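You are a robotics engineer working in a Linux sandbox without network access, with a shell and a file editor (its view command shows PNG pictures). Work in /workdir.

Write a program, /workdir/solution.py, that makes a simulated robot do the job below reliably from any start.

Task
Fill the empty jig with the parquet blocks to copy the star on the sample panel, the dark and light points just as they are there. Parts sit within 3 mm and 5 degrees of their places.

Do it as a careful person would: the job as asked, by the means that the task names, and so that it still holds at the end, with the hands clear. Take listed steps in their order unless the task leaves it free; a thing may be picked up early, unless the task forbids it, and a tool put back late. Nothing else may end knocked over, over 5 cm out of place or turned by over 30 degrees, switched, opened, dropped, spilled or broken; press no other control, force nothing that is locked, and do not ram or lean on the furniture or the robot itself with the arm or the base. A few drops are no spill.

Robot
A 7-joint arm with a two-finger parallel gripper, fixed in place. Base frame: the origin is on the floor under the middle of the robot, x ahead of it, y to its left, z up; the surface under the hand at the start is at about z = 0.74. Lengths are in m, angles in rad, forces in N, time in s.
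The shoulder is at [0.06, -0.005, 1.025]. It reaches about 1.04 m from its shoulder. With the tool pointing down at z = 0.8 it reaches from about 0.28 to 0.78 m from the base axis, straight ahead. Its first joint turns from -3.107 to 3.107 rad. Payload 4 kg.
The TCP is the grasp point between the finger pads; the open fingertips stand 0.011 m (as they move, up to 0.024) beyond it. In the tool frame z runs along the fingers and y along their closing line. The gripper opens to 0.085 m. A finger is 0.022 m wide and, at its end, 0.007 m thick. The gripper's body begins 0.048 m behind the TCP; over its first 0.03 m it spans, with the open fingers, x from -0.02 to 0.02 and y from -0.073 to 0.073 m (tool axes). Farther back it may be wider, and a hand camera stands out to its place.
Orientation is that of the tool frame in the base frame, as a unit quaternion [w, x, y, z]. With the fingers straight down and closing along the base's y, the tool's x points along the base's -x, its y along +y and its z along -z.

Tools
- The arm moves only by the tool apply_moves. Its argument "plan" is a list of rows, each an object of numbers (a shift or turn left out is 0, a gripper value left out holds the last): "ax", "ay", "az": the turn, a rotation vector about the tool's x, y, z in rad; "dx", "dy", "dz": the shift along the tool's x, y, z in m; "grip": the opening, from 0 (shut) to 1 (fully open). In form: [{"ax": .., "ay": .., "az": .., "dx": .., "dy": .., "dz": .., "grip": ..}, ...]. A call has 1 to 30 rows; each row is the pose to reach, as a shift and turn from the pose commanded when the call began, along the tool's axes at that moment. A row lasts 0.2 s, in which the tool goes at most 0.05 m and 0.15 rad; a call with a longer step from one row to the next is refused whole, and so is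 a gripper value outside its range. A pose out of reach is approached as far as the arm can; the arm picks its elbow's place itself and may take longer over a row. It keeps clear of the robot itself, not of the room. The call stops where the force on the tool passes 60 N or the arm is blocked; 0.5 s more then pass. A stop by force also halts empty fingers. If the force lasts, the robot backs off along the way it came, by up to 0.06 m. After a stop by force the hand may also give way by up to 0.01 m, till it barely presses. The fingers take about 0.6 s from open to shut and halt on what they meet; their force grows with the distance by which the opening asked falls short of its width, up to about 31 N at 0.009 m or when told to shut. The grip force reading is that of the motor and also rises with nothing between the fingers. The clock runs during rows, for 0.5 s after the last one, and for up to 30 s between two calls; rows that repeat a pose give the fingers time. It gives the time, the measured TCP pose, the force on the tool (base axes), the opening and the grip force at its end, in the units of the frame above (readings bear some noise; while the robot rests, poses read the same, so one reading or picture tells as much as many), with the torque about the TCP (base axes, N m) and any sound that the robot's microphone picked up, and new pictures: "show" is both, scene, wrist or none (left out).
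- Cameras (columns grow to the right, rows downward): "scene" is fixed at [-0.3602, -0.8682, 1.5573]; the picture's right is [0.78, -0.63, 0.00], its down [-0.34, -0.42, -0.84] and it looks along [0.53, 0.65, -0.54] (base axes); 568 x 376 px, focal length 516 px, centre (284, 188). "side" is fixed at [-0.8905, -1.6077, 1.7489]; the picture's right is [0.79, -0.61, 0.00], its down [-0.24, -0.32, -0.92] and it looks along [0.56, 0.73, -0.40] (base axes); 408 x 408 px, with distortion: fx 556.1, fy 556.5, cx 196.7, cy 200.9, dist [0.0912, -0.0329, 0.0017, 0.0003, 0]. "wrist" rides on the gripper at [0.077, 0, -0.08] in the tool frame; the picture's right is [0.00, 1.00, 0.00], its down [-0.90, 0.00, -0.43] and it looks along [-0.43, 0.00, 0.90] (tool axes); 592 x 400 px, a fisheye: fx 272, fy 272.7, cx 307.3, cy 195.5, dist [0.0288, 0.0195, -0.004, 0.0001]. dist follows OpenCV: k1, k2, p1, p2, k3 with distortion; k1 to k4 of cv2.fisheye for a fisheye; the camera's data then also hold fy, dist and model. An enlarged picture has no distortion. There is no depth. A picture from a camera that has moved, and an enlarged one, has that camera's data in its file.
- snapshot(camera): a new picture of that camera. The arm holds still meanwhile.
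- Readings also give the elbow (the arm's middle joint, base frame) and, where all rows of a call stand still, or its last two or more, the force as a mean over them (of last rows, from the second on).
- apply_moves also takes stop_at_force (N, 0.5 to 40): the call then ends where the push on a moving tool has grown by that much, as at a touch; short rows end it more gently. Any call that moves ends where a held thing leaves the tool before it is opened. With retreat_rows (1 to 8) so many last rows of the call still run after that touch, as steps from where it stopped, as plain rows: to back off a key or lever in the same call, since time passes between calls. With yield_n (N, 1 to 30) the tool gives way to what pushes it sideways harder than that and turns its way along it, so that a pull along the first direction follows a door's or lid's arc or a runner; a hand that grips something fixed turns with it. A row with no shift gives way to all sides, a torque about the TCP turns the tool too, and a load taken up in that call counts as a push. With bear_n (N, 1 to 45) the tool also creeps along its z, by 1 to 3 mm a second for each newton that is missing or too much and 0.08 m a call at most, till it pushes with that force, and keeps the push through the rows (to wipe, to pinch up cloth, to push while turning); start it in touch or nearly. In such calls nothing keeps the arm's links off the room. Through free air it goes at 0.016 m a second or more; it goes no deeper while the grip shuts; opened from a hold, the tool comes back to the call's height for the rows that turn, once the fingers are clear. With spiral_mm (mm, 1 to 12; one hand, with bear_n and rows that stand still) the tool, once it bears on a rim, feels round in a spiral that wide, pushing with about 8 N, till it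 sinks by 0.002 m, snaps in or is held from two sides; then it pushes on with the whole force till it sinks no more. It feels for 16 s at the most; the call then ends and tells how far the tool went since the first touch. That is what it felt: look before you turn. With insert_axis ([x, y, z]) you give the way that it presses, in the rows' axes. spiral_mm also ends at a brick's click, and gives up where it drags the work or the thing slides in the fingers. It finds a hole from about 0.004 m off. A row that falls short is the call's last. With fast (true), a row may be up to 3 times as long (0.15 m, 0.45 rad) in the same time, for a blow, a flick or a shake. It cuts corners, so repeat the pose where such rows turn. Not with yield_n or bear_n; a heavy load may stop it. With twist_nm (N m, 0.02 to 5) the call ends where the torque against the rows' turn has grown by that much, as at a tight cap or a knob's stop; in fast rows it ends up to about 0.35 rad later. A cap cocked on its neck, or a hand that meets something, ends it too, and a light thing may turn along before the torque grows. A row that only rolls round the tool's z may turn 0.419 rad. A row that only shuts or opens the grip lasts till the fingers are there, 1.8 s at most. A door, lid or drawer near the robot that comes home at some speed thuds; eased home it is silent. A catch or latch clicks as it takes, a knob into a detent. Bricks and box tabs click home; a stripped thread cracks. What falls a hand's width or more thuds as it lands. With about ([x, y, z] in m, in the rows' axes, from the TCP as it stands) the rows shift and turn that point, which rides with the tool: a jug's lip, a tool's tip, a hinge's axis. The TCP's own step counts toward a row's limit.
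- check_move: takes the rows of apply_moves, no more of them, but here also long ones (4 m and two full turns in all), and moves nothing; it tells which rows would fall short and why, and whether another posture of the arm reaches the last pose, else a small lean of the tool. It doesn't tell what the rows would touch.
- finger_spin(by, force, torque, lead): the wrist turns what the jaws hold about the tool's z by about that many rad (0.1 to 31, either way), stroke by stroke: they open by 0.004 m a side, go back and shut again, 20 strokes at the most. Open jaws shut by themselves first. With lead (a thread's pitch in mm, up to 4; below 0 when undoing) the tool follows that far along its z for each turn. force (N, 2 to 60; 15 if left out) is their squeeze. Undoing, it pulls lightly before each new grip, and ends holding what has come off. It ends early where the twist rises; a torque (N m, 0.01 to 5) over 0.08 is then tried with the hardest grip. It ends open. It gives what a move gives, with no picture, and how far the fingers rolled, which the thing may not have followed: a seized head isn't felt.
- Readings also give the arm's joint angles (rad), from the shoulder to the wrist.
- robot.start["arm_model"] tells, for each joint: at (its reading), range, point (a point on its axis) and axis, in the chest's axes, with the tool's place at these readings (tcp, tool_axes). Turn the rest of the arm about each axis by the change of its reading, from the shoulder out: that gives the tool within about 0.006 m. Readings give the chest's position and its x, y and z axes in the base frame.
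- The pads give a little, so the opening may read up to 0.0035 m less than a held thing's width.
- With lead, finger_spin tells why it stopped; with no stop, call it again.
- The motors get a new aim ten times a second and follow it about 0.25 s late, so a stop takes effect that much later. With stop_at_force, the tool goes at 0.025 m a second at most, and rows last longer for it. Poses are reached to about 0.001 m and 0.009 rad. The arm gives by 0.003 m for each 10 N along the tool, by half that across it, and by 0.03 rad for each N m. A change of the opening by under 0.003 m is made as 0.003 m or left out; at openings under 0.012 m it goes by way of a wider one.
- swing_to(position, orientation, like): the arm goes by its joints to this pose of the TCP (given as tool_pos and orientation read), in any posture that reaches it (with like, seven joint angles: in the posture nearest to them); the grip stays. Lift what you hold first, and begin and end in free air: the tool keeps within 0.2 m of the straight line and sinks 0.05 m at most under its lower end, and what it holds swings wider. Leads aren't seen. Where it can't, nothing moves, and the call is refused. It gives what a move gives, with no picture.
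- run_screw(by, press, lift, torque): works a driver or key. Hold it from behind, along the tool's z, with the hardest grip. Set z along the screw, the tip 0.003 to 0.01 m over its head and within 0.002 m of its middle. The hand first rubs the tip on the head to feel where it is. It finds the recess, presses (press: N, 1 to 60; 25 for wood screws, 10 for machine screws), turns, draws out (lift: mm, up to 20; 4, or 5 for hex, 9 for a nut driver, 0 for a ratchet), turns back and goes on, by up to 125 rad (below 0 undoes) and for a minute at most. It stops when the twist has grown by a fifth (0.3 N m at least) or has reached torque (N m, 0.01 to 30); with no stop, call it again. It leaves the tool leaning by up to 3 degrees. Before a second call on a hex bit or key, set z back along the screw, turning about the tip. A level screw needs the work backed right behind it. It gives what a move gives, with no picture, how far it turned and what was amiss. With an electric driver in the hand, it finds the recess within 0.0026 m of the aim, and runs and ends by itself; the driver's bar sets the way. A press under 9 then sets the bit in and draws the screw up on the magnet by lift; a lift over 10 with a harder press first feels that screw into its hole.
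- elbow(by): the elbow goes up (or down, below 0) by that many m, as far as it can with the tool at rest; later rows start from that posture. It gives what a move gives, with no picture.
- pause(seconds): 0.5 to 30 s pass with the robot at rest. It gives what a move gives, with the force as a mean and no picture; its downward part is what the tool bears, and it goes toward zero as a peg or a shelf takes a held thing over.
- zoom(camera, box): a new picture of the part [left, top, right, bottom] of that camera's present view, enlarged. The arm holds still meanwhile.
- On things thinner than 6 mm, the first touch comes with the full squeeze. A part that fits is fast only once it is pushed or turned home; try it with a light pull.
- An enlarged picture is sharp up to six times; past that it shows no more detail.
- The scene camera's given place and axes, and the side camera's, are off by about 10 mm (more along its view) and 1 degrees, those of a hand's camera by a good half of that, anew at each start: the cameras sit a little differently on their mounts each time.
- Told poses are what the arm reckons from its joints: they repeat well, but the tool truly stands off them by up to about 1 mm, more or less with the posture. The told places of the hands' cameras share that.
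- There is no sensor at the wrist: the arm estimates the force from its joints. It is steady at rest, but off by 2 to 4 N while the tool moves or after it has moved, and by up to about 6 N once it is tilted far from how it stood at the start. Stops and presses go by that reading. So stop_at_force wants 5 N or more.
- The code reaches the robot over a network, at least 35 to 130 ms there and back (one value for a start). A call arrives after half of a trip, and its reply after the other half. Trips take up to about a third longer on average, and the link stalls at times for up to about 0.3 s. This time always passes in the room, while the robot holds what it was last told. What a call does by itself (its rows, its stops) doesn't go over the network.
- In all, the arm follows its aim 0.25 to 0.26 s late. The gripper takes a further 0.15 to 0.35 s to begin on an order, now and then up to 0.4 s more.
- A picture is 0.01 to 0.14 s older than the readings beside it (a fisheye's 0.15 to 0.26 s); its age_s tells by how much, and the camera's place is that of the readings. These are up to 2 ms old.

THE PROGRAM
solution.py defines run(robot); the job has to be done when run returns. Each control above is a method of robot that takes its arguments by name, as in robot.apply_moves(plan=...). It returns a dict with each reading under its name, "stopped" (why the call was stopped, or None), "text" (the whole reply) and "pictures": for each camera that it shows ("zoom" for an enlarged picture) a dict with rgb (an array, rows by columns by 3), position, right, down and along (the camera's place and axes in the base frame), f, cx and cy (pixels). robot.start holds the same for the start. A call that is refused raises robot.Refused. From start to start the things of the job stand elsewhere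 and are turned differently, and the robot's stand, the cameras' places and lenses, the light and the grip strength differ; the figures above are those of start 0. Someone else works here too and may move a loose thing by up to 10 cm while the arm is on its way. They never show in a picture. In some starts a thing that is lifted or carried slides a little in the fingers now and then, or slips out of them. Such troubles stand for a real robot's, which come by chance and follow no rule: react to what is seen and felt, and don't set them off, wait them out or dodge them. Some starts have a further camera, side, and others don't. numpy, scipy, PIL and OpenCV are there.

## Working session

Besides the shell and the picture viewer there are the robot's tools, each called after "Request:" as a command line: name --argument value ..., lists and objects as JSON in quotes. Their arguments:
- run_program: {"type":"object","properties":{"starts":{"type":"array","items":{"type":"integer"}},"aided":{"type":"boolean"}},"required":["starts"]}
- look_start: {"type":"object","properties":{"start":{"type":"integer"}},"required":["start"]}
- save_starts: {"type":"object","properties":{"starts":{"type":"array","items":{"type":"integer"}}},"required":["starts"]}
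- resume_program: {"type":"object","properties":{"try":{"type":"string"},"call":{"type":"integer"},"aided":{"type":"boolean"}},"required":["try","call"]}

Start 0 reads:
t: 0.0
tool_pos: [0.4353, -0.1484, 1.0517]
orientation: [-0.001, 0.001, 1.0, 0.0]
force: [0.0, 0.0, 0.0]
torque: [0.0, 0.0, 0.0]
width: 0.0852
finger_force: 0.2
joint angles: [0.009, 0.244, 0.501, 1.583, -0.119, 1.346, -2.637]
elbow: [0.1648, -0.0052, 1.4322]
chest position: [0.0003, 0.0001, 1.0249]
chest axes: [[1.0, -0.0004, 0.0], [0.0004, 1.0, 0.0], [0.0, 0.0, 1.0]]
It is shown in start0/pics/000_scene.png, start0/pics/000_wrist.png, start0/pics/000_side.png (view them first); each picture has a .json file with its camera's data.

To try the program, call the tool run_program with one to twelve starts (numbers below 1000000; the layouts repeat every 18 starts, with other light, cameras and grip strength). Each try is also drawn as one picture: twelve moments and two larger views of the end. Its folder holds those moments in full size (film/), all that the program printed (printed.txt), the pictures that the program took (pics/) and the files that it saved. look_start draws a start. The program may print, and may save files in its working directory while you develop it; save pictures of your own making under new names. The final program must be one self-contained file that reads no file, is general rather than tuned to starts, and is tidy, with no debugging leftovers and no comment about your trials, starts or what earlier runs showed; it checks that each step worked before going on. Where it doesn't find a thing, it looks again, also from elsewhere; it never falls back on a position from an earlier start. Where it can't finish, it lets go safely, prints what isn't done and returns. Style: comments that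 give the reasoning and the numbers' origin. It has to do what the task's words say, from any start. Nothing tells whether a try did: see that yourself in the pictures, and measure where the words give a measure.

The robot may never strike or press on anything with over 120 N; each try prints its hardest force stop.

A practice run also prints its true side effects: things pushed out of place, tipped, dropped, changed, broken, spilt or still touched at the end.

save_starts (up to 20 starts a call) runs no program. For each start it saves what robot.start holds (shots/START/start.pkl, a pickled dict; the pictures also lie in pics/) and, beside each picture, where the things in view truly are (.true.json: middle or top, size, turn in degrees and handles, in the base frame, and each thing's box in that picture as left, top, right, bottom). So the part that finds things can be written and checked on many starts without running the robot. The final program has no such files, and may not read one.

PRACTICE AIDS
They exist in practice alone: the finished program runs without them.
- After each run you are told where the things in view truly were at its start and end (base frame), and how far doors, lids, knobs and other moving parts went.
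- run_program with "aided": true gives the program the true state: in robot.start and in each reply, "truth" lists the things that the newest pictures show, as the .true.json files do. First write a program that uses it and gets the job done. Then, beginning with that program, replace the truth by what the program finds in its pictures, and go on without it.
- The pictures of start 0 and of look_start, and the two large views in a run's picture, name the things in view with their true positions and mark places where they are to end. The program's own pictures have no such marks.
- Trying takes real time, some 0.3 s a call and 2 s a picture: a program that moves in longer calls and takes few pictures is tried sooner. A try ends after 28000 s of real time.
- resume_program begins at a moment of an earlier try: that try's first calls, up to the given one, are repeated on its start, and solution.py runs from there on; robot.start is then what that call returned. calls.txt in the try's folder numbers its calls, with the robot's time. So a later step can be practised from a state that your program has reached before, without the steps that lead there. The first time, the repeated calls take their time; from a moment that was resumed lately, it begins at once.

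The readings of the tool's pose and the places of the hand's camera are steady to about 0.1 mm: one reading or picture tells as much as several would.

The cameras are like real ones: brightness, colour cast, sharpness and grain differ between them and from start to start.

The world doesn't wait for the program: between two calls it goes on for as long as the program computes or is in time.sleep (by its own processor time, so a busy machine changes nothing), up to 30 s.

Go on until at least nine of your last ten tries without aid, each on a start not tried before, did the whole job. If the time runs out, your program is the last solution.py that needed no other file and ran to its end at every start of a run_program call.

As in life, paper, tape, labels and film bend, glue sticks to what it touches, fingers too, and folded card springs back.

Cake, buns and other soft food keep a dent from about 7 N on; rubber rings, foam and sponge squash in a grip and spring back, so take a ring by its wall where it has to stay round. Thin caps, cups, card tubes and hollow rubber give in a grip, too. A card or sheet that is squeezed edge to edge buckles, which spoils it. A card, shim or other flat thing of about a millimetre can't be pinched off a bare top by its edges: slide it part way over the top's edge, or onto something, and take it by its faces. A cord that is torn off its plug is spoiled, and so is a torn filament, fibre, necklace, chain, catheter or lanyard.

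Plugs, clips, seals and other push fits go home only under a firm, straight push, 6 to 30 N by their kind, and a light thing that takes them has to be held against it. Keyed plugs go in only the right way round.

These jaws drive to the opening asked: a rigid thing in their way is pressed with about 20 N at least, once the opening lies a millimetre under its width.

```bash
cd /workdir; ls -laR . | head -50; cat start0/pics/*.json; nproc; python3 -V; python3 -c "import cv2, numpy, scipy; print(cv2.__version__, numpy.__version__, scipy.__version__)"
```

```text
.:
total 16
drwxr-xr-x  4 agent agent 4096 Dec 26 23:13 .
drwxr-xr-x 22 root  root  4096 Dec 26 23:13 ..
drwxr-xr-x  2 agent agent 4096 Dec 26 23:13 pics
drwxr-xr-x  3 agent agent 4096 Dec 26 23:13 start0

./pics:
total 8
drwxr-xr-x 2 agent agent 4096 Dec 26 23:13 .
drwxr-xr-x 4 agent agent 4096 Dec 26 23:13 ..

./start0:
total 12
drwxr-xr-x 3 agent agent 4096 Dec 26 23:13 .
drwxr-xr-x 4 agent agent 4096 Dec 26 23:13 ..
drwxr-xr-x 2 agent agent 4096 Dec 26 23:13 pics

./start0/pics:
total 964
drwxr-xr-x 2 agent agent   4096 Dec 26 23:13 .
drwxr-xr-x 3 agent agent   4096 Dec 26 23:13 ..
-rw-r--r-- 1 agent agent    200 Jan  1  1970 000_scene.json
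-rw-r--r-- 1 agent agent 339419 Jan  1  1970 000_scene.png
-rw-r--r-- 1 agent agent    278 Jan  1  1970 000_side.json
-rw-r--r-- 1 agent agent 244336 Jan  1  1970 000_side.png
-rw-r--r-- 1 agent agent    272 Jan  1  1970 000_wrist.json
-rw-r--r-- 1 agent agent 379739 Jan  1  1970 000_wrist.png
{"position": [-0.3602, -0.8682, 1.5573], "right": [0.7787, -0.6274, 0.0], "down": [-0.3412, -0.4235, -0.8392], "along": [0.5265, 0.6535, -0.5439], "f": 516.5, "cx": 284.0, "cy": 188.0, "age_s": 0.026}{"position": [-0.8905, -1.6077, 1.7489], "right": [0.7921, -0.6104, 0.0], "down": [-0.2442, -0.3169, -0.9165], "along": [0.5594, 0.7259, -0.4001], "f": 556.1, "cx": 196.7, "cy": 200.9, "fy": 556.5, "dist": [0.0912, -0.0329, 0.0017, 0.0003, 0], "model": "radial", "age_s": 0.037}{"position": [0.3586, -0.1479, 1.1319], "right": [0.0045, 1.0, 0.0004], "down": [0.9025, -0.0042, 0.4307], "along": [0.4307, -0.0016, -0.9025], "f": 272.0, "cx": 307.3, "cy": 195.5, "fy": 272.7, "dist": [0.0288, 0.0195, -0.004, 0.0001], "model": "fisheye", "age_s": 0.205}2
Python 3.13.15
4.12.0 2.3.5 1.16.1
```

View /workdir/start0/pics/000_scene.png

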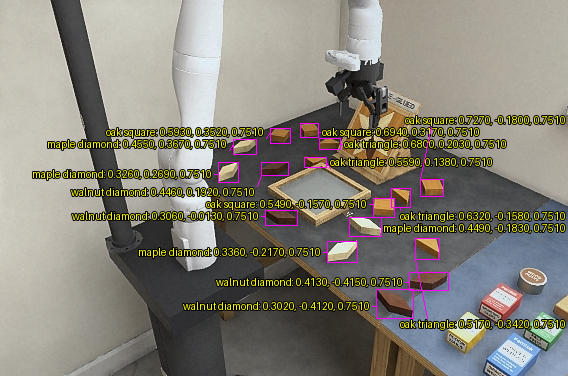

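View /workdir/start0/pics/000_wrist.png

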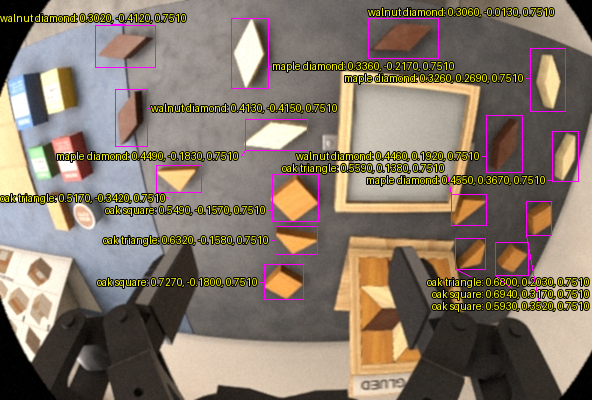

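View /workdir/start0/pics/000_side.png

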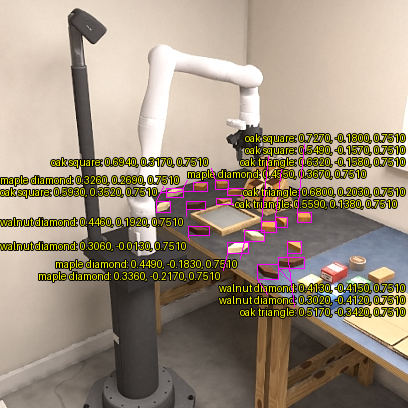

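Request:
save_starts --starts '[0,1,2,3,4,5,6,7,8,9,10,11,12,13,14,15,16,17]'

```text
shots/0: start.pkl, pics/000_scene.true.json, pics/000_wrist.true.json, pics/000_side.true.json
shots/1: start.pkl, pics/000_scene.true.json, pics/000_wrist.true.json, pics/000_side.true.json
shots/2: start.pkl, pics/000_scene.true.json, pics/000_wrist.true.json, pics/000_side.true.json
shots/3: start.pkl, pics/000_scene.true.json, pics/000_wrist.true.json, pics/000_side.true.json
shots/4: start.pkl, pics/000_scene.true.json, pics/000_wrist.true.json, pics/000_side.true.json
shots/5: start.pkl, pics/000_scene.true.json, pics/000_wrist.true.json, pics/000_side.true.json
shots/6: start.pkl, pics/000_scene.true.json, pics/000_wrist.true.json, pics/000_side.true.json
shots/7: start.pkl, pics/000_scene.true.json, pics/000_wrist.true.json, pics/000_side.true.json
shots/8: start.pkl, pics/000_scene.true.json, pics/000_wrist.true.json, pics/000_side.true.json
shots/9: start.pkl, pics/000_scene.true.json, pics/000_wrist.true.json, pics/000_side.true.json
shots/10: start.pkl, pics/000_scene.true.json, pics/000_wrist.true.json, pics/000_side.true.json
shots/11: start.pkl, pics/000_scene.true.json, pics/000_wrist.true.json, pics/000_side.true.json
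shots/12: start.pkl, pics/000_scene.true.json, pics/000_wrist.true.json, pics/000_side.true.json
shots/13: start.pkl, pics/000_scene.true.json, pics/000_wrist.true.json, pics/000_side.true.json
shots/14: start.pkl, pics/000_scene.true.json, pics/000_wrist.true.json, pics/000_side.true.json
shots/15: start.pkl, pics/000_scene.true.json, pics/000_wrist.true.json, pics/000_side.true.json
shots/16: start.pkl, pics/000_scene.true.json, pics/000_wrist.true.json, pics/000_side.true.json
shots/17: start.pkl, pics/000_scene.true.json, pics/000_wrist.true.json, pics/000_side.true.json
```

Request:
look_start --start 1

```text
t: 0.0
tool_pos: [0.0641, 0.3707, 1.0726]
orientation: [0.0, 0.0, 1.0, 0.0]
force: [0.0, 0.0, 0.0]
torque: [0.0, 0.0, 0.0]
width: 0.0853
finger_force: 0.1
joint angles: [1.55, 0.148, -0.007, 1.611, 0.002, 1.382, 1.585]
elbow: [0.067, 0.062, 1.4408]
chest position: [0.0, 0.0001, 1.0247]
chest axes: [[1.0, 0.0002, 0.0], [-0.0002, 1.0, 0.0], [0.0, 0.0, 1.0]]
pictures: runs/002_start1/pics/000_scene.png, runs/002_start1/pics/000_wrist.png, runs/002_start1/pics/000_side.png
```

```bash
cd /workdir; ls -R shots/0 runs; cat shots/0/pics/000_scene.true.json; echo; python3 -c "
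import pickle
d=pickle.load(open('shots/0/start.pkl','rb'))
for k,v in d.items():
    if k=='pictures':
        for c,p in v.items(): print(c,{kk:(vv.shape if kk=='rgb' else vv) for kk,vv in p.items()})
    else: print(k,v)
"
```

```text
runs:
002_start1

runs/002_start1:
pics

runs/002_start1/pics:
000_scene.json
000_scene.png
000_side.json
000_side.png
000_wrist.json
000_wrist.png

shots/0:
pics
start.pkl

shots/0/pics:
000_scene.json
000_scene.png
000_scene.true.json
000_side.json
000_side.png
000_side.true.json
000_wrist.json
000_wrist.png
000_wrist.true.json
{"time_s": 0.0, "things": [{"name": "walnut diamond", "centre": [0.446, 0.192, 0.751], "size": [0.039, 0.091, 0.022], "yaw": 77.0, "tilt": 0, "foot_top_z": [0.74, 0.762], "box": [261, 162, 288, 175]}, {"name": "maple diamond", "centre": [0.449, -0.183, 0.751], "size": [0.039, 0.091, 0.022], "yaw": -165.0, "tilt": 0, "foot_top_z": [0.74, 0.762], "box": [349, 217, 381, 236]}, {"name": "walnut diamond", "centre": [0.413, -0.415, 0.751], "size": [0.039, 0.091, 0.022], "yaw": -118.0, "tilt": 0, "foot_top_z": [0.74, 0.762], "box": [409, 272, 448, 290]}, {"name": "maple diamond", "centre": [0.326, 0.269, 0.751], "size": [0.039, 0.091, 0.022], "yaw": -74.0, "tilt": 0, "foot_top_z": [0.74, 0.762], "box": [218, 162, 238, 182]}, {"name": "walnut diamond", "centre": [0.306, -0.013, 0.751], "size": [0.039, 0.091, 0.022], "yaw": -153.0, "tilt": 0, "foot_top_z": [0.74, 0.762], "box": [265, 210, 297, 225]}, {"name": "maple diamond", "centre": [0.336, -0.217, 0.751], "size": [0.039, 0.091, 0.022], "yaw": -96.0, "tilt": 0, "foot_top_z": [0.74, 0.762], "box": [327, 241, 357, 262]}, {"name": "walnut diamond", "centre": [0.302, -0.412, 0.751], "size": [0.039, 0.091, 0.022], "yaw": 7.0, "tilt": 0, "foot_top_z": [0.74, 0.762], "box":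 [376, 289, 413, 318]}, {"name": "maple diamond", "centre": [0.455, 0.367, 0.751], "size": [0.039, 0.091, 0.022], "yaw": 92.0, "tilt": 0, "foot_top_z": [0.74, 0.762], "box": [233, 139, 256, 154]}, {"name": "oak triangle", "centre": [0.559, 0.138, 0.751], "size": [0.035, 0.069, 0.022], "yaw": 43.0, "tilt": 0, "foot_top_z": [0.74, 0.762], "box": [304, 157, 326, 167]}, {"name": "oak triangle", "centre": [0.632, -0.158, 0.751], "size": [0.035, 0.069, 0.022], "yaw": 169.0, "tilt": 0, "foot_top_z": [0.74, 0.762], "box": [391, 188, 410, 207]}, {"name": "oak triangle", "centre": [0.68, 0.203, 0.751], "size": [0.035, 0.069, 0.022], "yaw": -126.0, "tilt": 0, "foot_top_z": [0.74, 0.762], "box": [319, 138, 340, 149]}, {"name": "oak triangle", "centre": [0.517, -0.342, 0.751], "size": [0.035, 0.069, 0.022], "yaw": -179.0, "tilt": 0, "foot_top_z": [0.74, 0.762], "box": [415, 238, 439, 259]}, {"name": "oak square", "centre": [0.694, 0.317, 0.751], "size": [0.051, 0.051, 0.022], "yaw": -23.0, "tilt": 0, "foot_top_z": [0.74, 0.762], "box": [300, 123, 318, 137]}, {"name": "oak square", "centre": [0.549, -0.157, 0.751], "size": [0.051, 0.051, 0.022], "yaw": 41.0, "tilt": 0, "foot_top_z": [0.74, 0.762], "box": [373, 198, 394, 217]}, {"name": "oak square", "centre": [0.593, 0.352, 0.751], "size": [0.051, 0.051, 0.022], "yaw": -149.0, "tilt": 0, "foot_top_z": [0.74, 0.762], "box": [270, 128, 290, 143]}, {"name": "oak square", "centre": [0.727, -0.18, 0.751], "size": [0.051, 0.051, 0.022], "yaw": 142.0, "tilt": 0, "foot_top_z": [0.74, 0.762], "box": [420, 179, 443, 196]}]}
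stopped None
text t: 0.0
tool_pos: [0.4353, -0.1484, 1.0517]
orientation: [-0.001, 0.001, 1.0, 0.0]
force: [0.0, 0.0, 0.0]
torque: [0.0, 0.0, 0.0]
width: 0.0852
finger_force: 0.2
joint angles: [0.009, 0.244, 0.501, 1.583, -0.119, 1.346, -2.637]
elbow: [0.1648, -0.0052, 1.4322]
chest position: [0.0003, 0.0001, 1.0249]
chest axes: [[1.0, -0.0004, 0.0], [0.0004, 1.0, 0.0], [0.0, 0.0, 1.0]]
t 0.0
tool_pos [0.4353, -0.1484, 1.0517]
orientation [-0.001, 0.001, 1.0, 0.0]
force [0.0, 0.0, 0.0]
torque [0.0, 0.0, 0.0]
width 0.0852
finger_force 0.2
joint angles [0.009, 0.244, 0.501, 1.583, -0.119, 1.346, -2.637]
elbow [0.1648, -0.0052, 1.4322]
chest position [0.0003, 0.0001, 1.0249]
chest axes [[1.0, -0.0004, 0.0], [0.0004, 1.0, 0.0], [0.0, 0.0, 1.0]]
scene {'position': array([-0.3602, -0.8682,  1.5573]), 'right': array([ 0.7787, -0.6274,  0.    ]), 'down': array([-0.3412, -0.4235, -0.8392]), 'along': array([ 0.5265,  0.6535, -0.5439]), 'f': 516.5, 'cx': 284.0, 'cy': 188.0, 'age_s': 0.026, 'rgb': (376, 568, 3)}
wrist {'position': array([ 0.3586, -0.1479,  1.1319]), 'right': array([4.5e-03, 1.0e+00, 4.0e-04]), 'down': array([ 0.9025, -0.0042,  0.4307]), 'along': array([ 0.4307, -0.0016, -0.9025]), 'f': 272.0, 'cx': 307.3, 'cy': 195.5, 'fy': 272.7, 'dist': array([ 0.0288,  0.0195, -0.004 ,  0.0001]), 'model': 'fisheye', 'age_s': 0.205, 'rgb': (400, 592, 3)}
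side {'position': array([-0.8905, -1.6077,  1.7489]), 'right': array([ 0.7921, -0.6104,  0.    ]), 'down': array([-0.2442, -0.3169, -0.9165]), 'along': array([ 0.5594,  0.7259, -0.4001]), 'f': 556.1, 'cx': 196.7, 'cy': 200.9, 'fy': 556.5, 'dist': array([ 0.0912, -0.0329,  0.0017,  0.0003,  0.    ]), 'model': 'radial', 'age_s': 0.037, 'rgb': (408, 408, 3)}
arm_model {'at': [0.00838, 0.244, 0.50126, 1.58336, -0.11868, 1.34547, -2.63667], 'range': [[-3.05433, 3.05433], [-2.19911, 2.19911], [-3.05433, 3.05433], [0.03491, 2.53073], [-3.05433, 3.05433], [-2.04204, 2.04204], [-3.05433, 3.05433]], 'point': [[0.06, 0.0, -0.1284], [0.06, -0.0054, 0.0], [0.1109, -0.0113, 0.2042], [0.1646, -0.0053, 0.4076], [0.3451, -0.0983, 0.3601], [0.4355, -0.1483, 0.3364], [0.4354, -0.1482, 0.1689]], 'axis': [[0.0, 0.0, 1.0], [-0.0084, 1.0, 0.0], [-0.2415, -0.002, -0.9704], [0.4589, 0.8809, -0.1161], [-0.8519, 0.4733, 0.2241], [0.4855, 0.8742, -0.0007], [0.0009, 0.0003, 1.0]], 'slides': [False, False, False, False, False, False, False], 'tcp': [0.4353, -0.1482, 0.0269], 'tool_axes': [[-1.0, 0.0021, 0.0009], [0.0021, 1.0, -0.0003], [-0.0009, -0.0003, -1.0]]}
```

View /workdir/runs/002_start1/pics/000_scene.png

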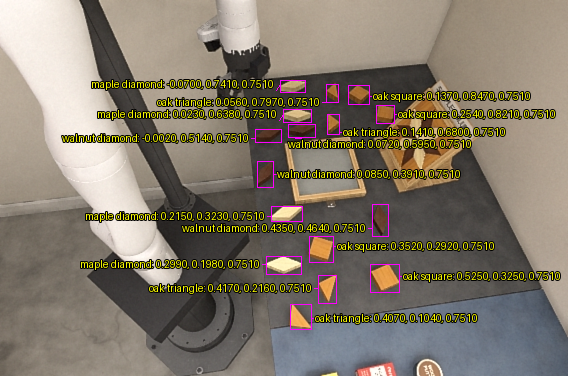

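```bash
cd /workdir; mkdir -p dev view; cat > dev/sheet.py <<'E'
import pickle, numpy as np, cv2, json
for cam in ['scene','wrist']:
  for part in range(2):
    ims=[]
    for s in range(part*9,part*9+9):
        d=pickle.load(open(f'shots/{s}/start.pkl','rb'))
        im=d['pictures'][cam]['rgb'][:,:,::-1].copy()
        print(s,cam,im.shape,d['pictures'][cam]['f'],d['pictures'][cam].get('model'),d['pictures'][cam].get('dist'),np.round(d['pictures'][cam]['position'],3),d['tool_pos'],d['orientation'], d['joint angles'] if cam=='wrist' else '')
        im=cv2.resize(im,(600,400))
        cv2.putText(im,str(s),(10,30),0,1,(0,0,255),2)
        ims.append(im)
    cv2.imwrite(f'view/{cam}{part}.png',np.vstack([np.hstack(ims[i*3:i*3+3]) for i in range(3)]))
E
python3 dev/sheet.py
```

```text
0 scene (376, 568, 3) 516.5 None None [-0.36  -0.868  1.557] [0.4353, -0.1484, 1.0517] [-0.001, 0.001, 1.0, 0.0] 
1 scene (376, 568, 3) 359.3 None None [ 0.496 -0.053  1.646] [0.0641, 0.3707, 1.0726] [0.0, 0.0, 1.0, 0.0] 
2 scene (376, 568, 3) 446.4 None None [ 0.855 -0.347  1.621] [0.4544, -0.0679, 1.0536] [0.0, 0.0, 1.0, 0.0] 
3 scene (376, 568, 3) 419.6 None None [ 0.328 -0.308  1.595] [0.4857, 0.2421, 1.0636] [-0.002, 0.001, 1.0, 0.0] 
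4 scene (376, 568, 3) 516.5 None None [ 0.255 -0.792  1.639] [0.4549, 0.0672, 1.0457] [0.0, 0.001, 1.0, 0.0] 
5 scene (376, 568, 3) 516.5 None None [ 0.98  -0.724  1.729] [0.5086, -0.1907, 1.0252] [0.0, 0.001, 1.0, 0.0] 
6 scene (376, 568, 3) 516.5 None None [-0.298 -0.244  1.939] [0.538, -0.0774, 1.0163] [0.001, 0.0, 1.0, 0.0] 
7 scene (376, 568, 3) 516.5 None None [ 1.215 -0.708  1.746] [0.3972, 0.2311, 1.0876] [-0.001, 0.0, 1.0, 0.0] 
8 scene (376, 568, 3) 391.1 None None [ 0.067 -0.297  1.653] [0.5289, -0.1244, 1.0075] [0.0, 0.003, 1.0, 0.0] 
9 scene (376, 568, 3) 380.4 None None [ 0.489 -0.589  1.501] [0.2486, 0.3368, 1.0289] [0.0, 0.0, 1.0, 0.0] 
10 scene (376, 568, 3) 387.9 None None [ 0.66 -0.27  1.5 ] [0.4239, 0.3168, 1.0222] [0.0, 0.0, 1.0, 0.0] 
11 scene (376, 568, 3) 475.2 None None [ 0.504 -0.513  1.362] [0.2733, 0.3462, 1.034] [0.0, 0.0, 1.0, 0.0] 
12 scene (376, 568, 3) 516.5 None None [ 0.28  -0.852  1.552] [0.4981, 0.0538, 1.0465] [0.0, 0.001, 1.0, 0.0] 
13 scene (376, 568, 3) 381.8 None None [ 0.712 -0.106  1.568] [0.2088, 0.4093, 1.0546] [0.0, 0.0, 1.0, 0.0] 
14 scene (376, 568, 3) 466.0 None None [-0.173  0.398  1.392] [0.448, -0.308, 1.0535] [0.0, 0.0, 1.0, 0.0] 
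15 scene (376, 568, 3) 407.1 None None [ 0.016 -0.408  1.616] [0.2425, 0.3913, 1.0105] [0.001, 0.0, 1.0, 0.0] 
16 scene (376, 568, 3) 401.8 None None [ 0.491 -0.49   1.363] [0.4475, 0.3071, 1.049] [-0.001, 0.001, 1.0, -0.001] 
17 scene (376, 568, 3) 516.5 None None [ 1.09  -0.536  1.831] [0.3045, 0.3444, 1.0475] [0.0, 0.0, 1.0, 0.0] 
0 wrist (400, 592, 3) 272.0 fisheye [ 0.0288  0.0195 -0.004   0.0001] [ 0.359 -0.148  1.132] [0.4353, -0.1484, 1.0517] [-0.001, 0.001, 1.0, 0.0] [0.009, 0.244, 0.501, 1.583, -0.119, 1.346, -2.637]
1 wrist (400, 592, 3) 272.0 fisheye [ 0.0288  0.0195 -0.004   0.0001] [-0.012  0.371  1.153] [0.0641, 0.3707, 1.0726] [0.0, 0.0, 1.0, 0.0] [1.55, 0.148, -0.007, 1.611, 0.002, 1.382, 1.585]
2 wrist (400, 592, 3) 272.0 fisheye [ 0.0288  0.0195 -0.004   0.0001] [ 0.377 -0.068  1.133] [0.4544, -0.0679, 1.0536] [0.0, 0.0, 1.0, 0.0] [2.059, -0.815, 1.363, 1.602, 0.801, 1.7, 2.485]
3 wrist (400, 592, 3) 272.0 fisheye [ 0.0288  0.0195 -0.004   0.0001] [0.41  0.242 1.144] [0.4857, 0.2421, 1.0636] [-0.002, 0.001, 1.0, 0.0] [0.274, 0.471, -0.408, 1.227, 0.18, 1.482, 2.482]
4 wrist (400, 592, 3) 272.0 fisheye [ 0.0288  0.0195 -0.004   0.0001] [0.378 0.067 1.126] [0.4549, 0.0672, 1.0457] [0.0, 0.001, 1.0, 0.0] [-0.595, 0.433, -1.124, 1.569, 0.394, 1.389, 2.576]
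5 wrist (400, 592, 3) 272.0 fisheye [ 0.0288  0.0195 -0.004   0.0001] [ 0.432 -0.191  1.105] [0.5086, -0.1907, 1.0252] [0.0, 0.001, 1.0, 0.0] [0.016, 0.494, 0.691, 1.368, -0.312, 1.389, -2.47]
6 wrist (400, 592, 3) 272.0 fisheye [ 0.0288  0.0195 -0.004   0.0001] [ 0.461 -0.077  1.096] [0.538, -0.0774, 1.0163] [0.001, 0.0, 1.0, 0.0] [0.312, 0.508, 0.78, 1.405, -0.356, 1.37, -2.669]
7 wrist (400, 592, 3) 272.0 fisheye [ 0.0288  0.0195 -0.004   0.0001] [0.32  0.231 1.168] [0.3972, 0.2311, 1.0876] [-0.001, 0.0, 1.0, 0.0] [0.258, 0.265, -0.454, 1.443, 0.115, 1.459, 2.431]
8 wrist (400, 592, 3) 272.0 fisheye [ 0.0288  0.0195 -0.004   0.0001] [ 0.452 -0.124  1.087] [0.5289, -0.1244, 1.0075] [0.0, 0.003, 1.0, 0.0] [0.206, 0.515, 0.764, 1.421, -0.358, 1.347, -2.574]
9 wrist (400, 592, 3) 272.0 fisheye [ 0.0288  0.0195 -0.004   0.0001] [0.172 0.337 1.109] [0.2486, 0.3368, 1.0289] [0.0, 0.0, 1.0, 0.0] [1.049, 0.209, -0.01, 1.677, 0.003, 1.255, 2.082]
10 wrist (400, 592, 3) 272.0 fisheye [ 0.0288  0.0195 -0.004   0.0001] [0.347 0.317 1.102] [0.4239, 0.3168, 1.0222] [0.0, 0.0, 1.0, 0.0] [0.712, 0.435, -0.002, 1.375, 0.0, 1.332, 2.428]
11 wrist (400, 592, 3) 272.0 fisheye [ 0.0288  0.0195 -0.004   0.0001] [0.197 0.347 1.114] [0.2733, 0.3462, 1.034] [0.0, 0.0, 1.0, 0.0] [0.974, 0.255, -0.052, 1.602, 0.014, 1.285, 2.112]
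12 wrist (400, 592, 3) 272.0 fisheye [ 0.0288  0.0195 -0.004   0.0001] [0.422 0.054 1.126] [0.4981, 0.0538, 1.0465] [0.0, 0.001, 1.0, 0.0] [-0.552, 0.55, -1.129, 1.436, 0.496, 1.463, 2.569]
13 wrist (400, 592, 3) 272.0 fisheye [ 0.0288  0.0195 -0.004   0.0001] [0.133 0.409 1.132] [0.2088, 0.4093, 1.0546] [0.0, 0.0, 1.0, 0.0] [1.215, 0.307, -0.007, 1.461, 0.002, 1.372, 1.92]
14 wrist (400, 592, 3) 272.0 fisheye [ 0.0288  0.0195 -0.004   0.0001] [ 0.371 -0.308  1.133] [0.448, -0.308, 1.0535] [0.0, 0.0, 1.0, 0.0] [-0.419, 0.463, 0.426, 1.262, -0.187, 1.456, -2.316]
15 wrist (400, 592, 3) 272.0 fisheye [ 0.0288  0.0195 -0.004   0.0001] [0.165 0.392 1.09 ] [0.2425, 0.3913, 1.0105] [0.001, 0.0, 1.0, 0.0] [1.138, 0.326, 0.007, 1.581, -0.002, 1.236, 2.012]
16 wrist (400, 592, 3) 272.0 fisheye [ 0.0288  0.0195 -0.004   0.0001] [0.37  0.307 1.129] [0.4475, 0.3071, 1.049] [-0.001, 0.001, 1.0, -0.001] [0.642, 0.454, -0.042, 1.26, 0.019, 1.431, 2.457]
17 wrist (400, 592, 3) 272.0 fisheye [ 0.0288  0.0195 -0.004   0.0001] [0.227 0.344 1.127] [0.3045, 0.3444, 1.0475] [0.0, 0.0, 1.0, 0.0] [0.929, 0.281, -0.028, 1.522, 0.009, 1.339, 2.183]
```

View /workdir/view/wrist0.png

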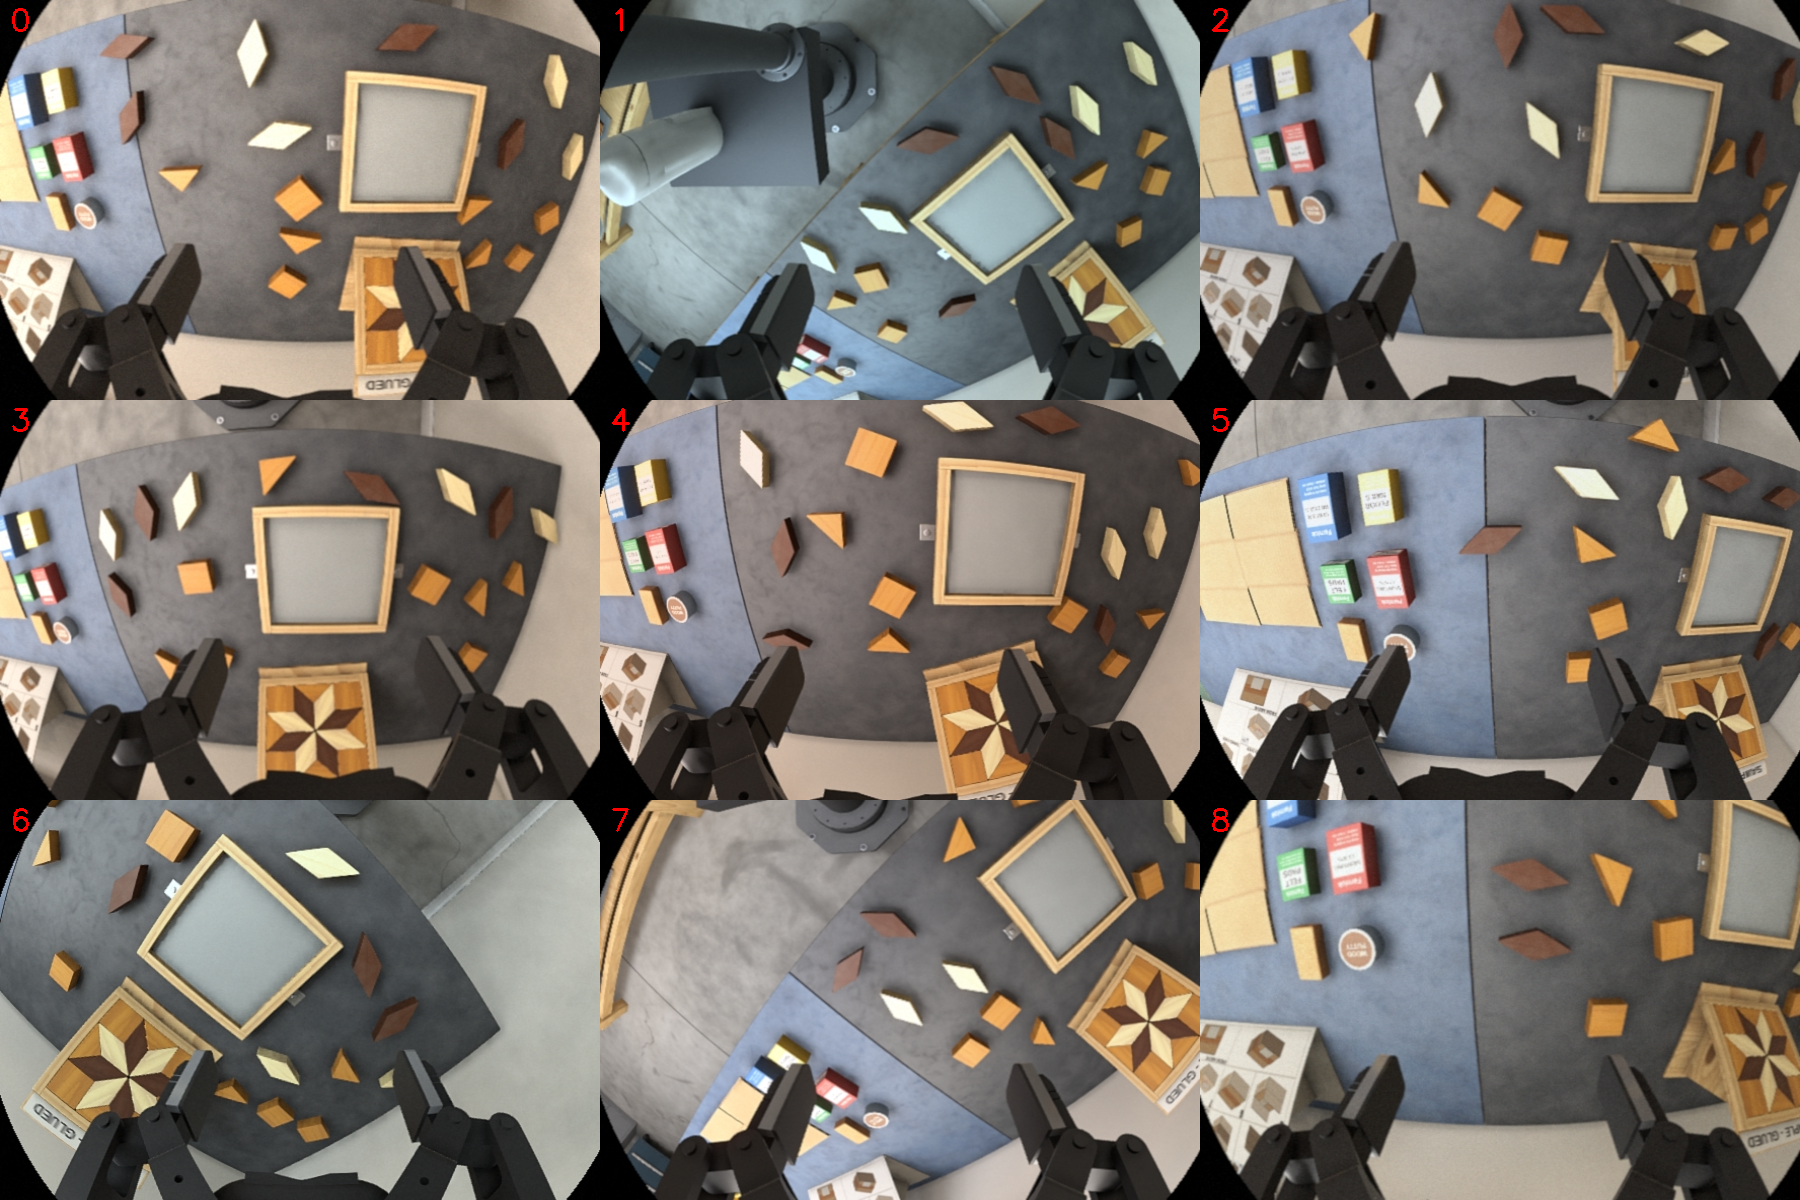

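View /workdir/view/wrist1.png

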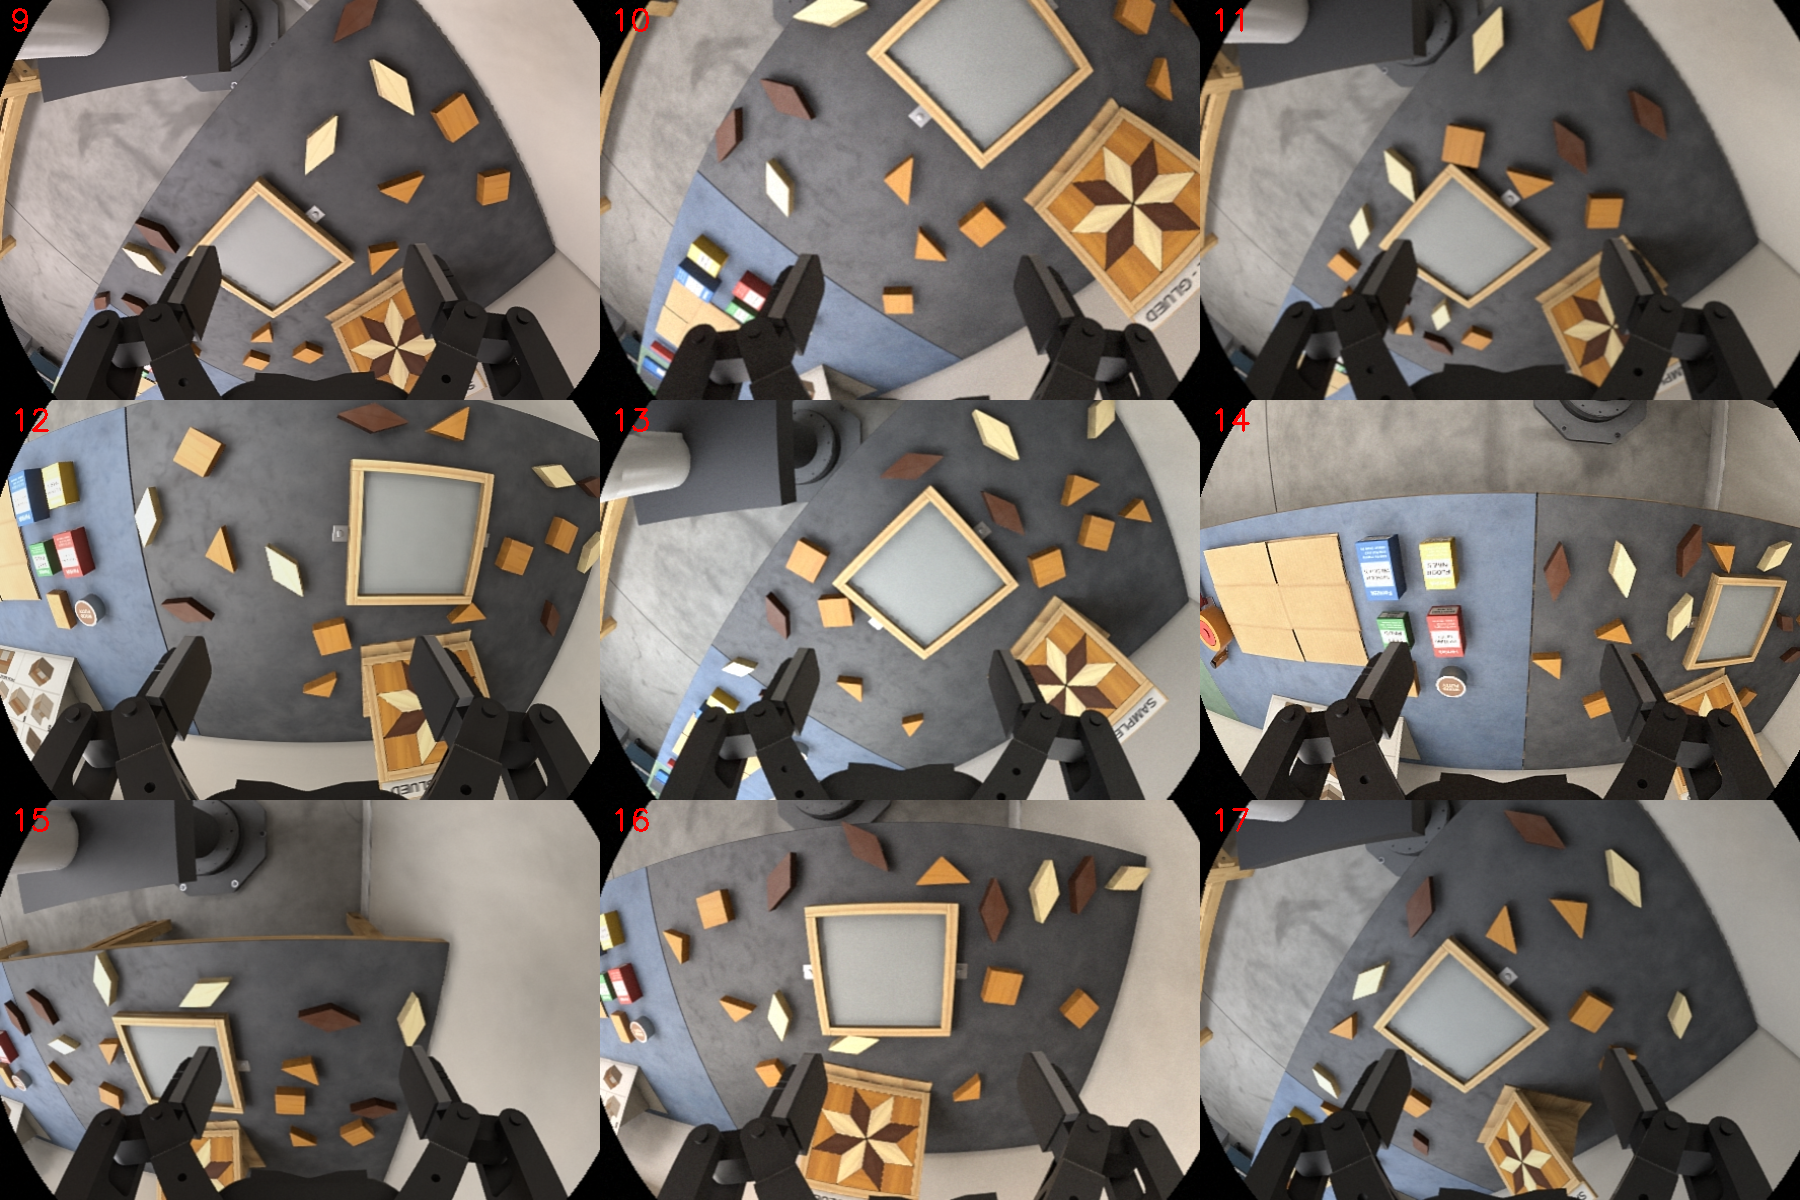

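View /workdir/view/scene0.png

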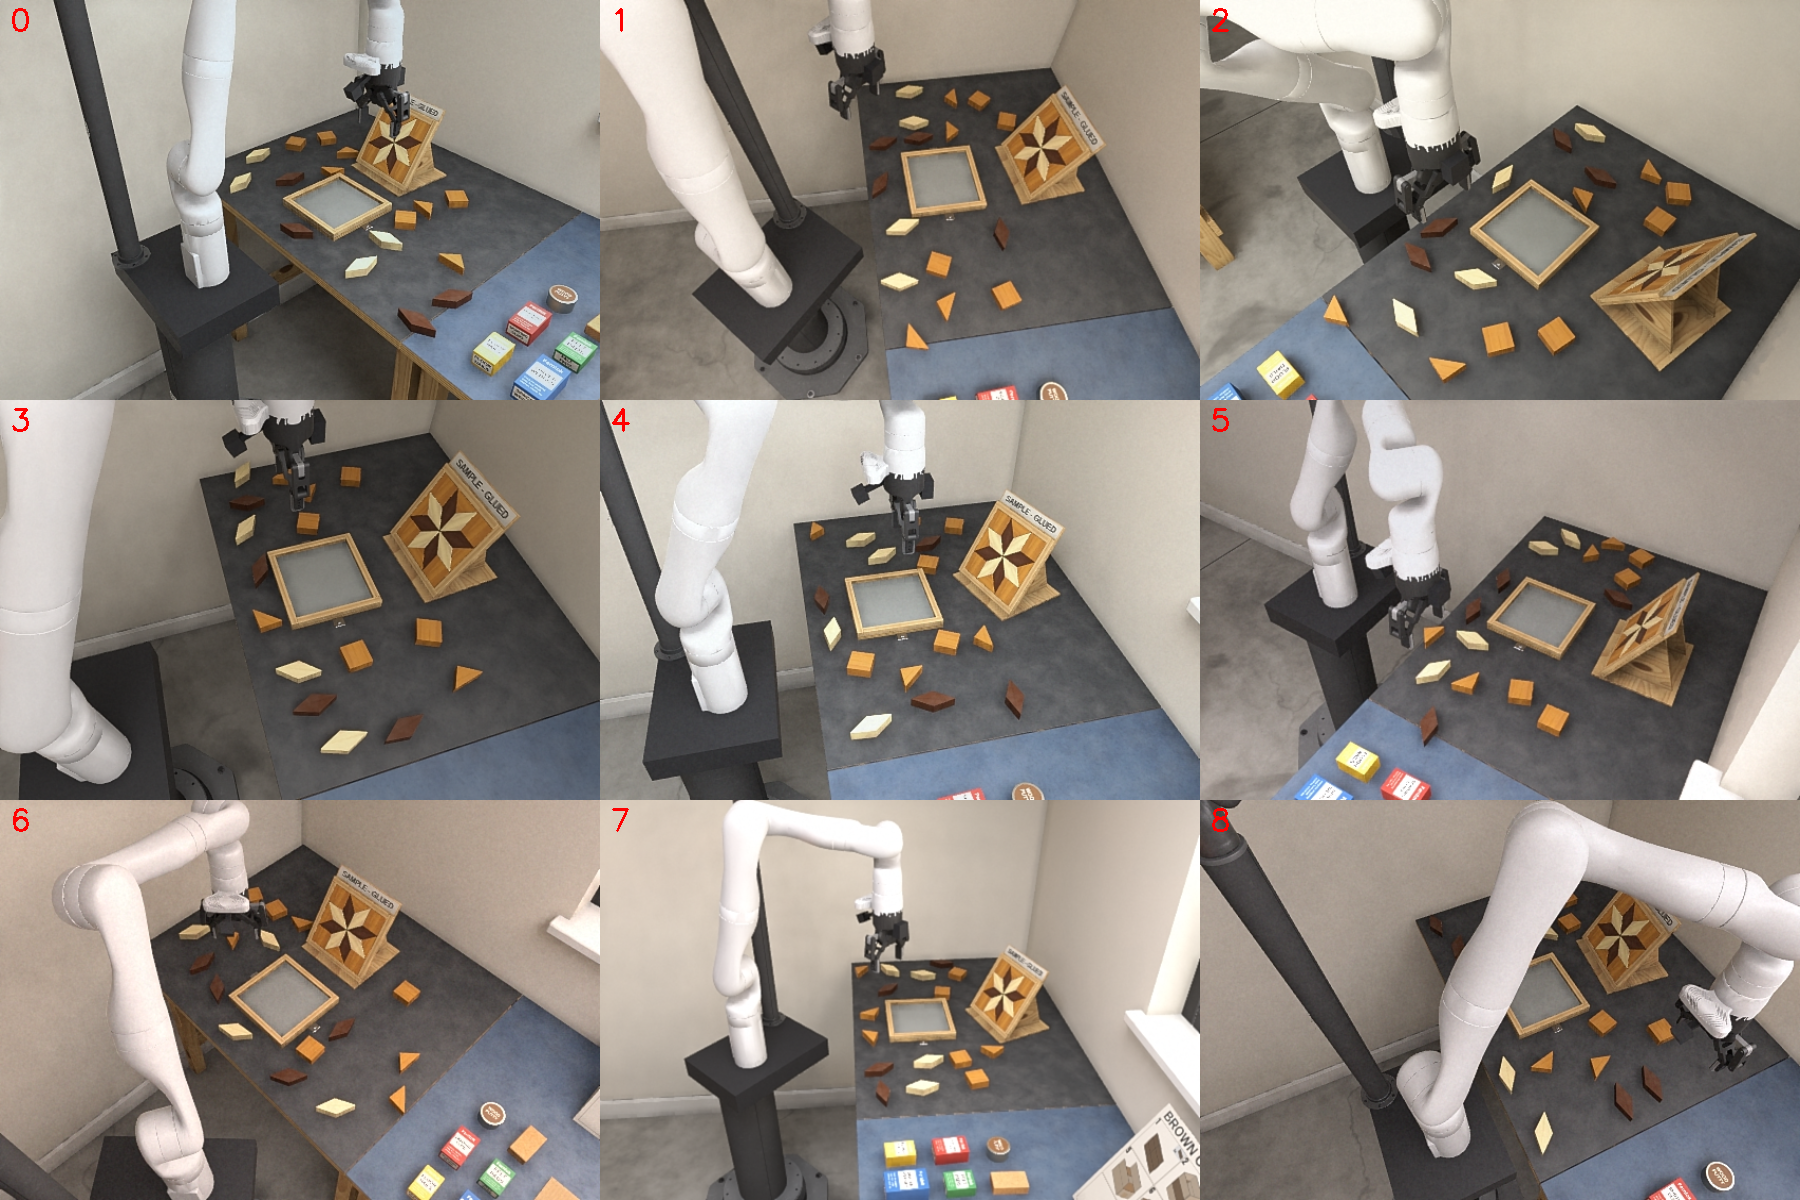

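```bash
cd /workdir; cat > dev/truth.py <<'E'
import json, glob, numpy as np
for s in range(18):
    th={}
    for f in glob.glob(f'shots/{s}/pics/*.true.json'):
        d=json.load(open(f))
        ks=set(d.keys())
        for t in d['things']:
            th[(t['name'],tuple(t['centre']))]=t
    P=np.array([k[1] for k in th])
    r=np.hypot(P[:,0]-0.06,P[:,1])
    D=np.linalg.norm(P[:,None,:2]-P[None,:,:2],axis=2)+np.eye(len(P))
    print(s,ks,len(th),set((t['name'],tuple(t['size']),tuple(t['foot_top_z'])) for t in th.values()),'r',r.min().round(3),r.max().round(3),'mind',D.min().round(3))
E
python3 dev/truth.py
```

```text
0 {'time_s', 'things'} 16 {('oak square', (0.051, 0.051, 0.022), (0.74, 0.762)), ('maple diamond', (0.039, 0.091, 0.022), (0.74, 0.762)), ('oak triangle', (0.035, 0.069, 0.022), (0.74, 0.762)), ('walnut diamond', (0.039, 0.091, 0.022), (0.74, 0.762))} r 0.246 0.709 mind 0.083
1 {'time_s', 'things'} 16 {('oak square', (0.051, 0.051, 0.022), (0.74, 0.762)), ('maple diamond', (0.039, 0.091, 0.022), (0.74, 0.762)), ('oak triangle', (0.035, 0.069, 0.022), (0.74, 0.762)), ('walnut diamond', (0.039, 0.091, 0.022), (0.74, 0.762))} r 0.31 0.85 mind 0.065
2 {'time_s', 'things'} 16 {('oak square', (0.051, 0.051, 0.022), (0.74, 0.762)), ('maple diamond', (0.039, 0.091, 0.022), (0.74, 0.762)), ('oak triangle', (0.035, 0.069, 0.022), (0.74, 0.762)), ('walnut diamond', (0.039, 0.091, 0.022), (0.74, 0.762))} r 0.241 0.755 mind 0.081
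3 {'time_s', 'things'} 16 {('oak square', (0.051, 0.051, 0.022), (0.74, 0.762)), ('maple diamond', (0.039, 0.091, 0.022), (0.74, 0.762)), ('oak triangle', (0.035, 0.069, 0.022), (0.74, 0.762)), ('walnut diamond', (0.039, 0.091, 0.022), (0.74, 0.762))} r 0.388 0.887 mind 0.076
4 {'time_s', 'things'} 16 {('oak square', (0.051, 0.051, 0.022), (0.74, 0.762)), ('maple diamond', (0.039, 0.091, 0.022), (0.74, 0.762)), ('oak triangle', (0.035, 0.069, 0.022), (0.74, 0.762)), ('walnut diamond', (0.039, 0.091, 0.022), (0.74, 0.762))} r 0.275 0.83 mind 0.08
5 {'time_s', 'things'} 16 {('oak square', (0.051, 0.051, 0.022), (0.74, 0.762)), ('maple diamond', (0.039, 0.091, 0.022), (0.74, 0.762)), ('oak triangle', (0.035, 0.069, 0.022), (0.74, 0.762)), ('walnut diamond', (0.039, 0.091, 0.022), (0.74, 0.762))} r 0.295 0.859 mind 0.089
6 {'time_s', 'things'} 16 {('oak square', (0.051, 0.051, 0.022), (0.74, 0.762)), ('maple diamond', (0.039, 0.091, 0.022), (0.74, 0.762)), ('oak triangle', (0.035, 0.069, 0.022), (0.74, 0.762)), ('walnut diamond', (0.039, 0.091, 0.022), (0.74, 0.762))} r 0.325 0.869 mind 0.089
7 {'time_s', 'things'} 16 {('oak square', (0.051, 0.051, 0.022), (0.74, 0.762)), ('maple diamond', (0.039, 0.091, 0.022), (0.74, 0.762)), ('oak triangle', (0.035, 0.069, 0.022), (0.74, 0.762)), ('walnut diamond', (0.039, 0.091, 0.022), (0.74, 0.762))} r 0.371 0.837 mind 0.093
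8 {'time_s', 'things'} 16 {('oak square', (0.051, 0.051, 0.022), (0.74, 0.762)), ('maple diamond', (0.039, 0.091, 0.022), (0.74, 0.762)), ('oak triangle', (0.035, 0.069, 0.022), (0.74, 0.762)), ('walnut diamond', (0.039, 0.091, 0.022), (0.74, 0.762))} r 0.193 0.827 mind 0.084
9 {'time_s', 'things'} 16 {('oak square', (0.051, 0.051, 0.022), (0.74, 0.762)), ('maple diamond', (0.039, 0.091, 0.022), (0.74, 0.762)), ('oak triangle', (0.035, 0.069, 0.022), (0.74, 0.762)), ('walnut diamond', (0.039, 0.091, 0.022), (0.74, 0.762))} r 0.367 0.769 mind 0.074
10 {'time_s', 'things'} 16 {('oak square', (0.051, 0.051, 0.022), (0.74, 0.762)), ('maple diamond', (0.039, 0.091, 0.022), (0.74, 0.762)), ('oak triangle', (0.035, 0.069, 0.022), (0.74, 0.762)), ('walnut diamond', (0.039, 0.091, 0.022), (0.74, 0.762))} r 0.295 0.753 mind 0.097
11 {'time_s', 'things'} 16 {('oak square', (0.051, 0.051, 0.022), (0.74, 0.762)), ('maple diamond', (0.039, 0.091, 0.022), (0.74, 0.762)), ('oak triangle', (0.035, 0.069, 0.022), (0.74, 0.762)), ('walnut diamond', (0.039, 0.091, 0.022), (0.74, 0.762))} r 0.331 0.719 mind 0.083
12 {'time_s', 'things'} 16 {('oak square', (0.051, 0.051, 0.022), (0.74, 0.762)), ('maple diamond', (0.039, 0.091, 0.022), (0.74, 0.762)), ('oak triangle', (0.035, 0.069, 0.022), (0.74, 0.762)), ('walnut diamond', (0.039, 0.091, 0.022), (0.74, 0.762))} r 0.322 0.807 mind 0.101
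13 {'time_s', 'things'} 16 {('oak square', (0.051, 0.051, 0.022), (0.74, 0.762)), ('maple diamond', (0.039, 0.091, 0.022), (0.74, 0.762)), ('oak triangle', (0.035, 0.069, 0.022), (0.74, 0.762)), ('walnut diamond', (0.039, 0.091, 0.022), (0.74, 0.762))} r 0.317 0.81 mind 0.09
14 {'time_s', 'things'} 16 {('oak square', (0.051, 0.051, 0.022), (0.74, 0.762)), ('maple diamond', (0.039, 0.091, 0.022), (0.74, 0.762)), ('oak triangle', (0.035, 0.069, 0.022), (0.74, 0.762)), ('walnut diamond', (0.039, 0.091, 0.022), (0.74, 0.762))} r 0.41 0.862 mind 0.08
15 {'time_s', 'things'} 16 {('oak square', (0.051, 0.051, 0.022), (0.74, 0.762)), ('maple diamond', (0.039, 0.091, 0.022), (0.74, 0.762)), ('oak triangle', (0.035, 0.069, 0.022), (0.74, 0.762)), ('walnut diamond', (0.039, 0.091, 0.022), (0.74, 0.762))} r 0.242 0.755 mind 0.079
16 {'time_s', 'things'} 16 {('oak square', (0.051, 0.051, 0.022), (0.74, 0.762)), ('maple diamond', (0.039, 0.091, 0.022), (0.74, 0.762)), ('oak triangle', (0.035, 0.069, 0.022), (0.74, 0.762)), ('walnut diamond', (0.039, 0.091, 0.022), (0.74, 0.762))} r 0.333 0.812 mind 0.066
17 {'time_s', 'things'} 16 {('oak square', (0.051, 0.051, 0.022), (0.74, 0.762)), ('maple diamond', (0.039, 0.091, 0.022), (0.74, 0.762)), ('oak triangle', (0.035, 0.069, 0.022), (0.74, 0.762)), ('walnut diamond', (0.039, 0.091, 0.022), (0.74, 0.762))} r 0.309 0.763 mind 0.084
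```

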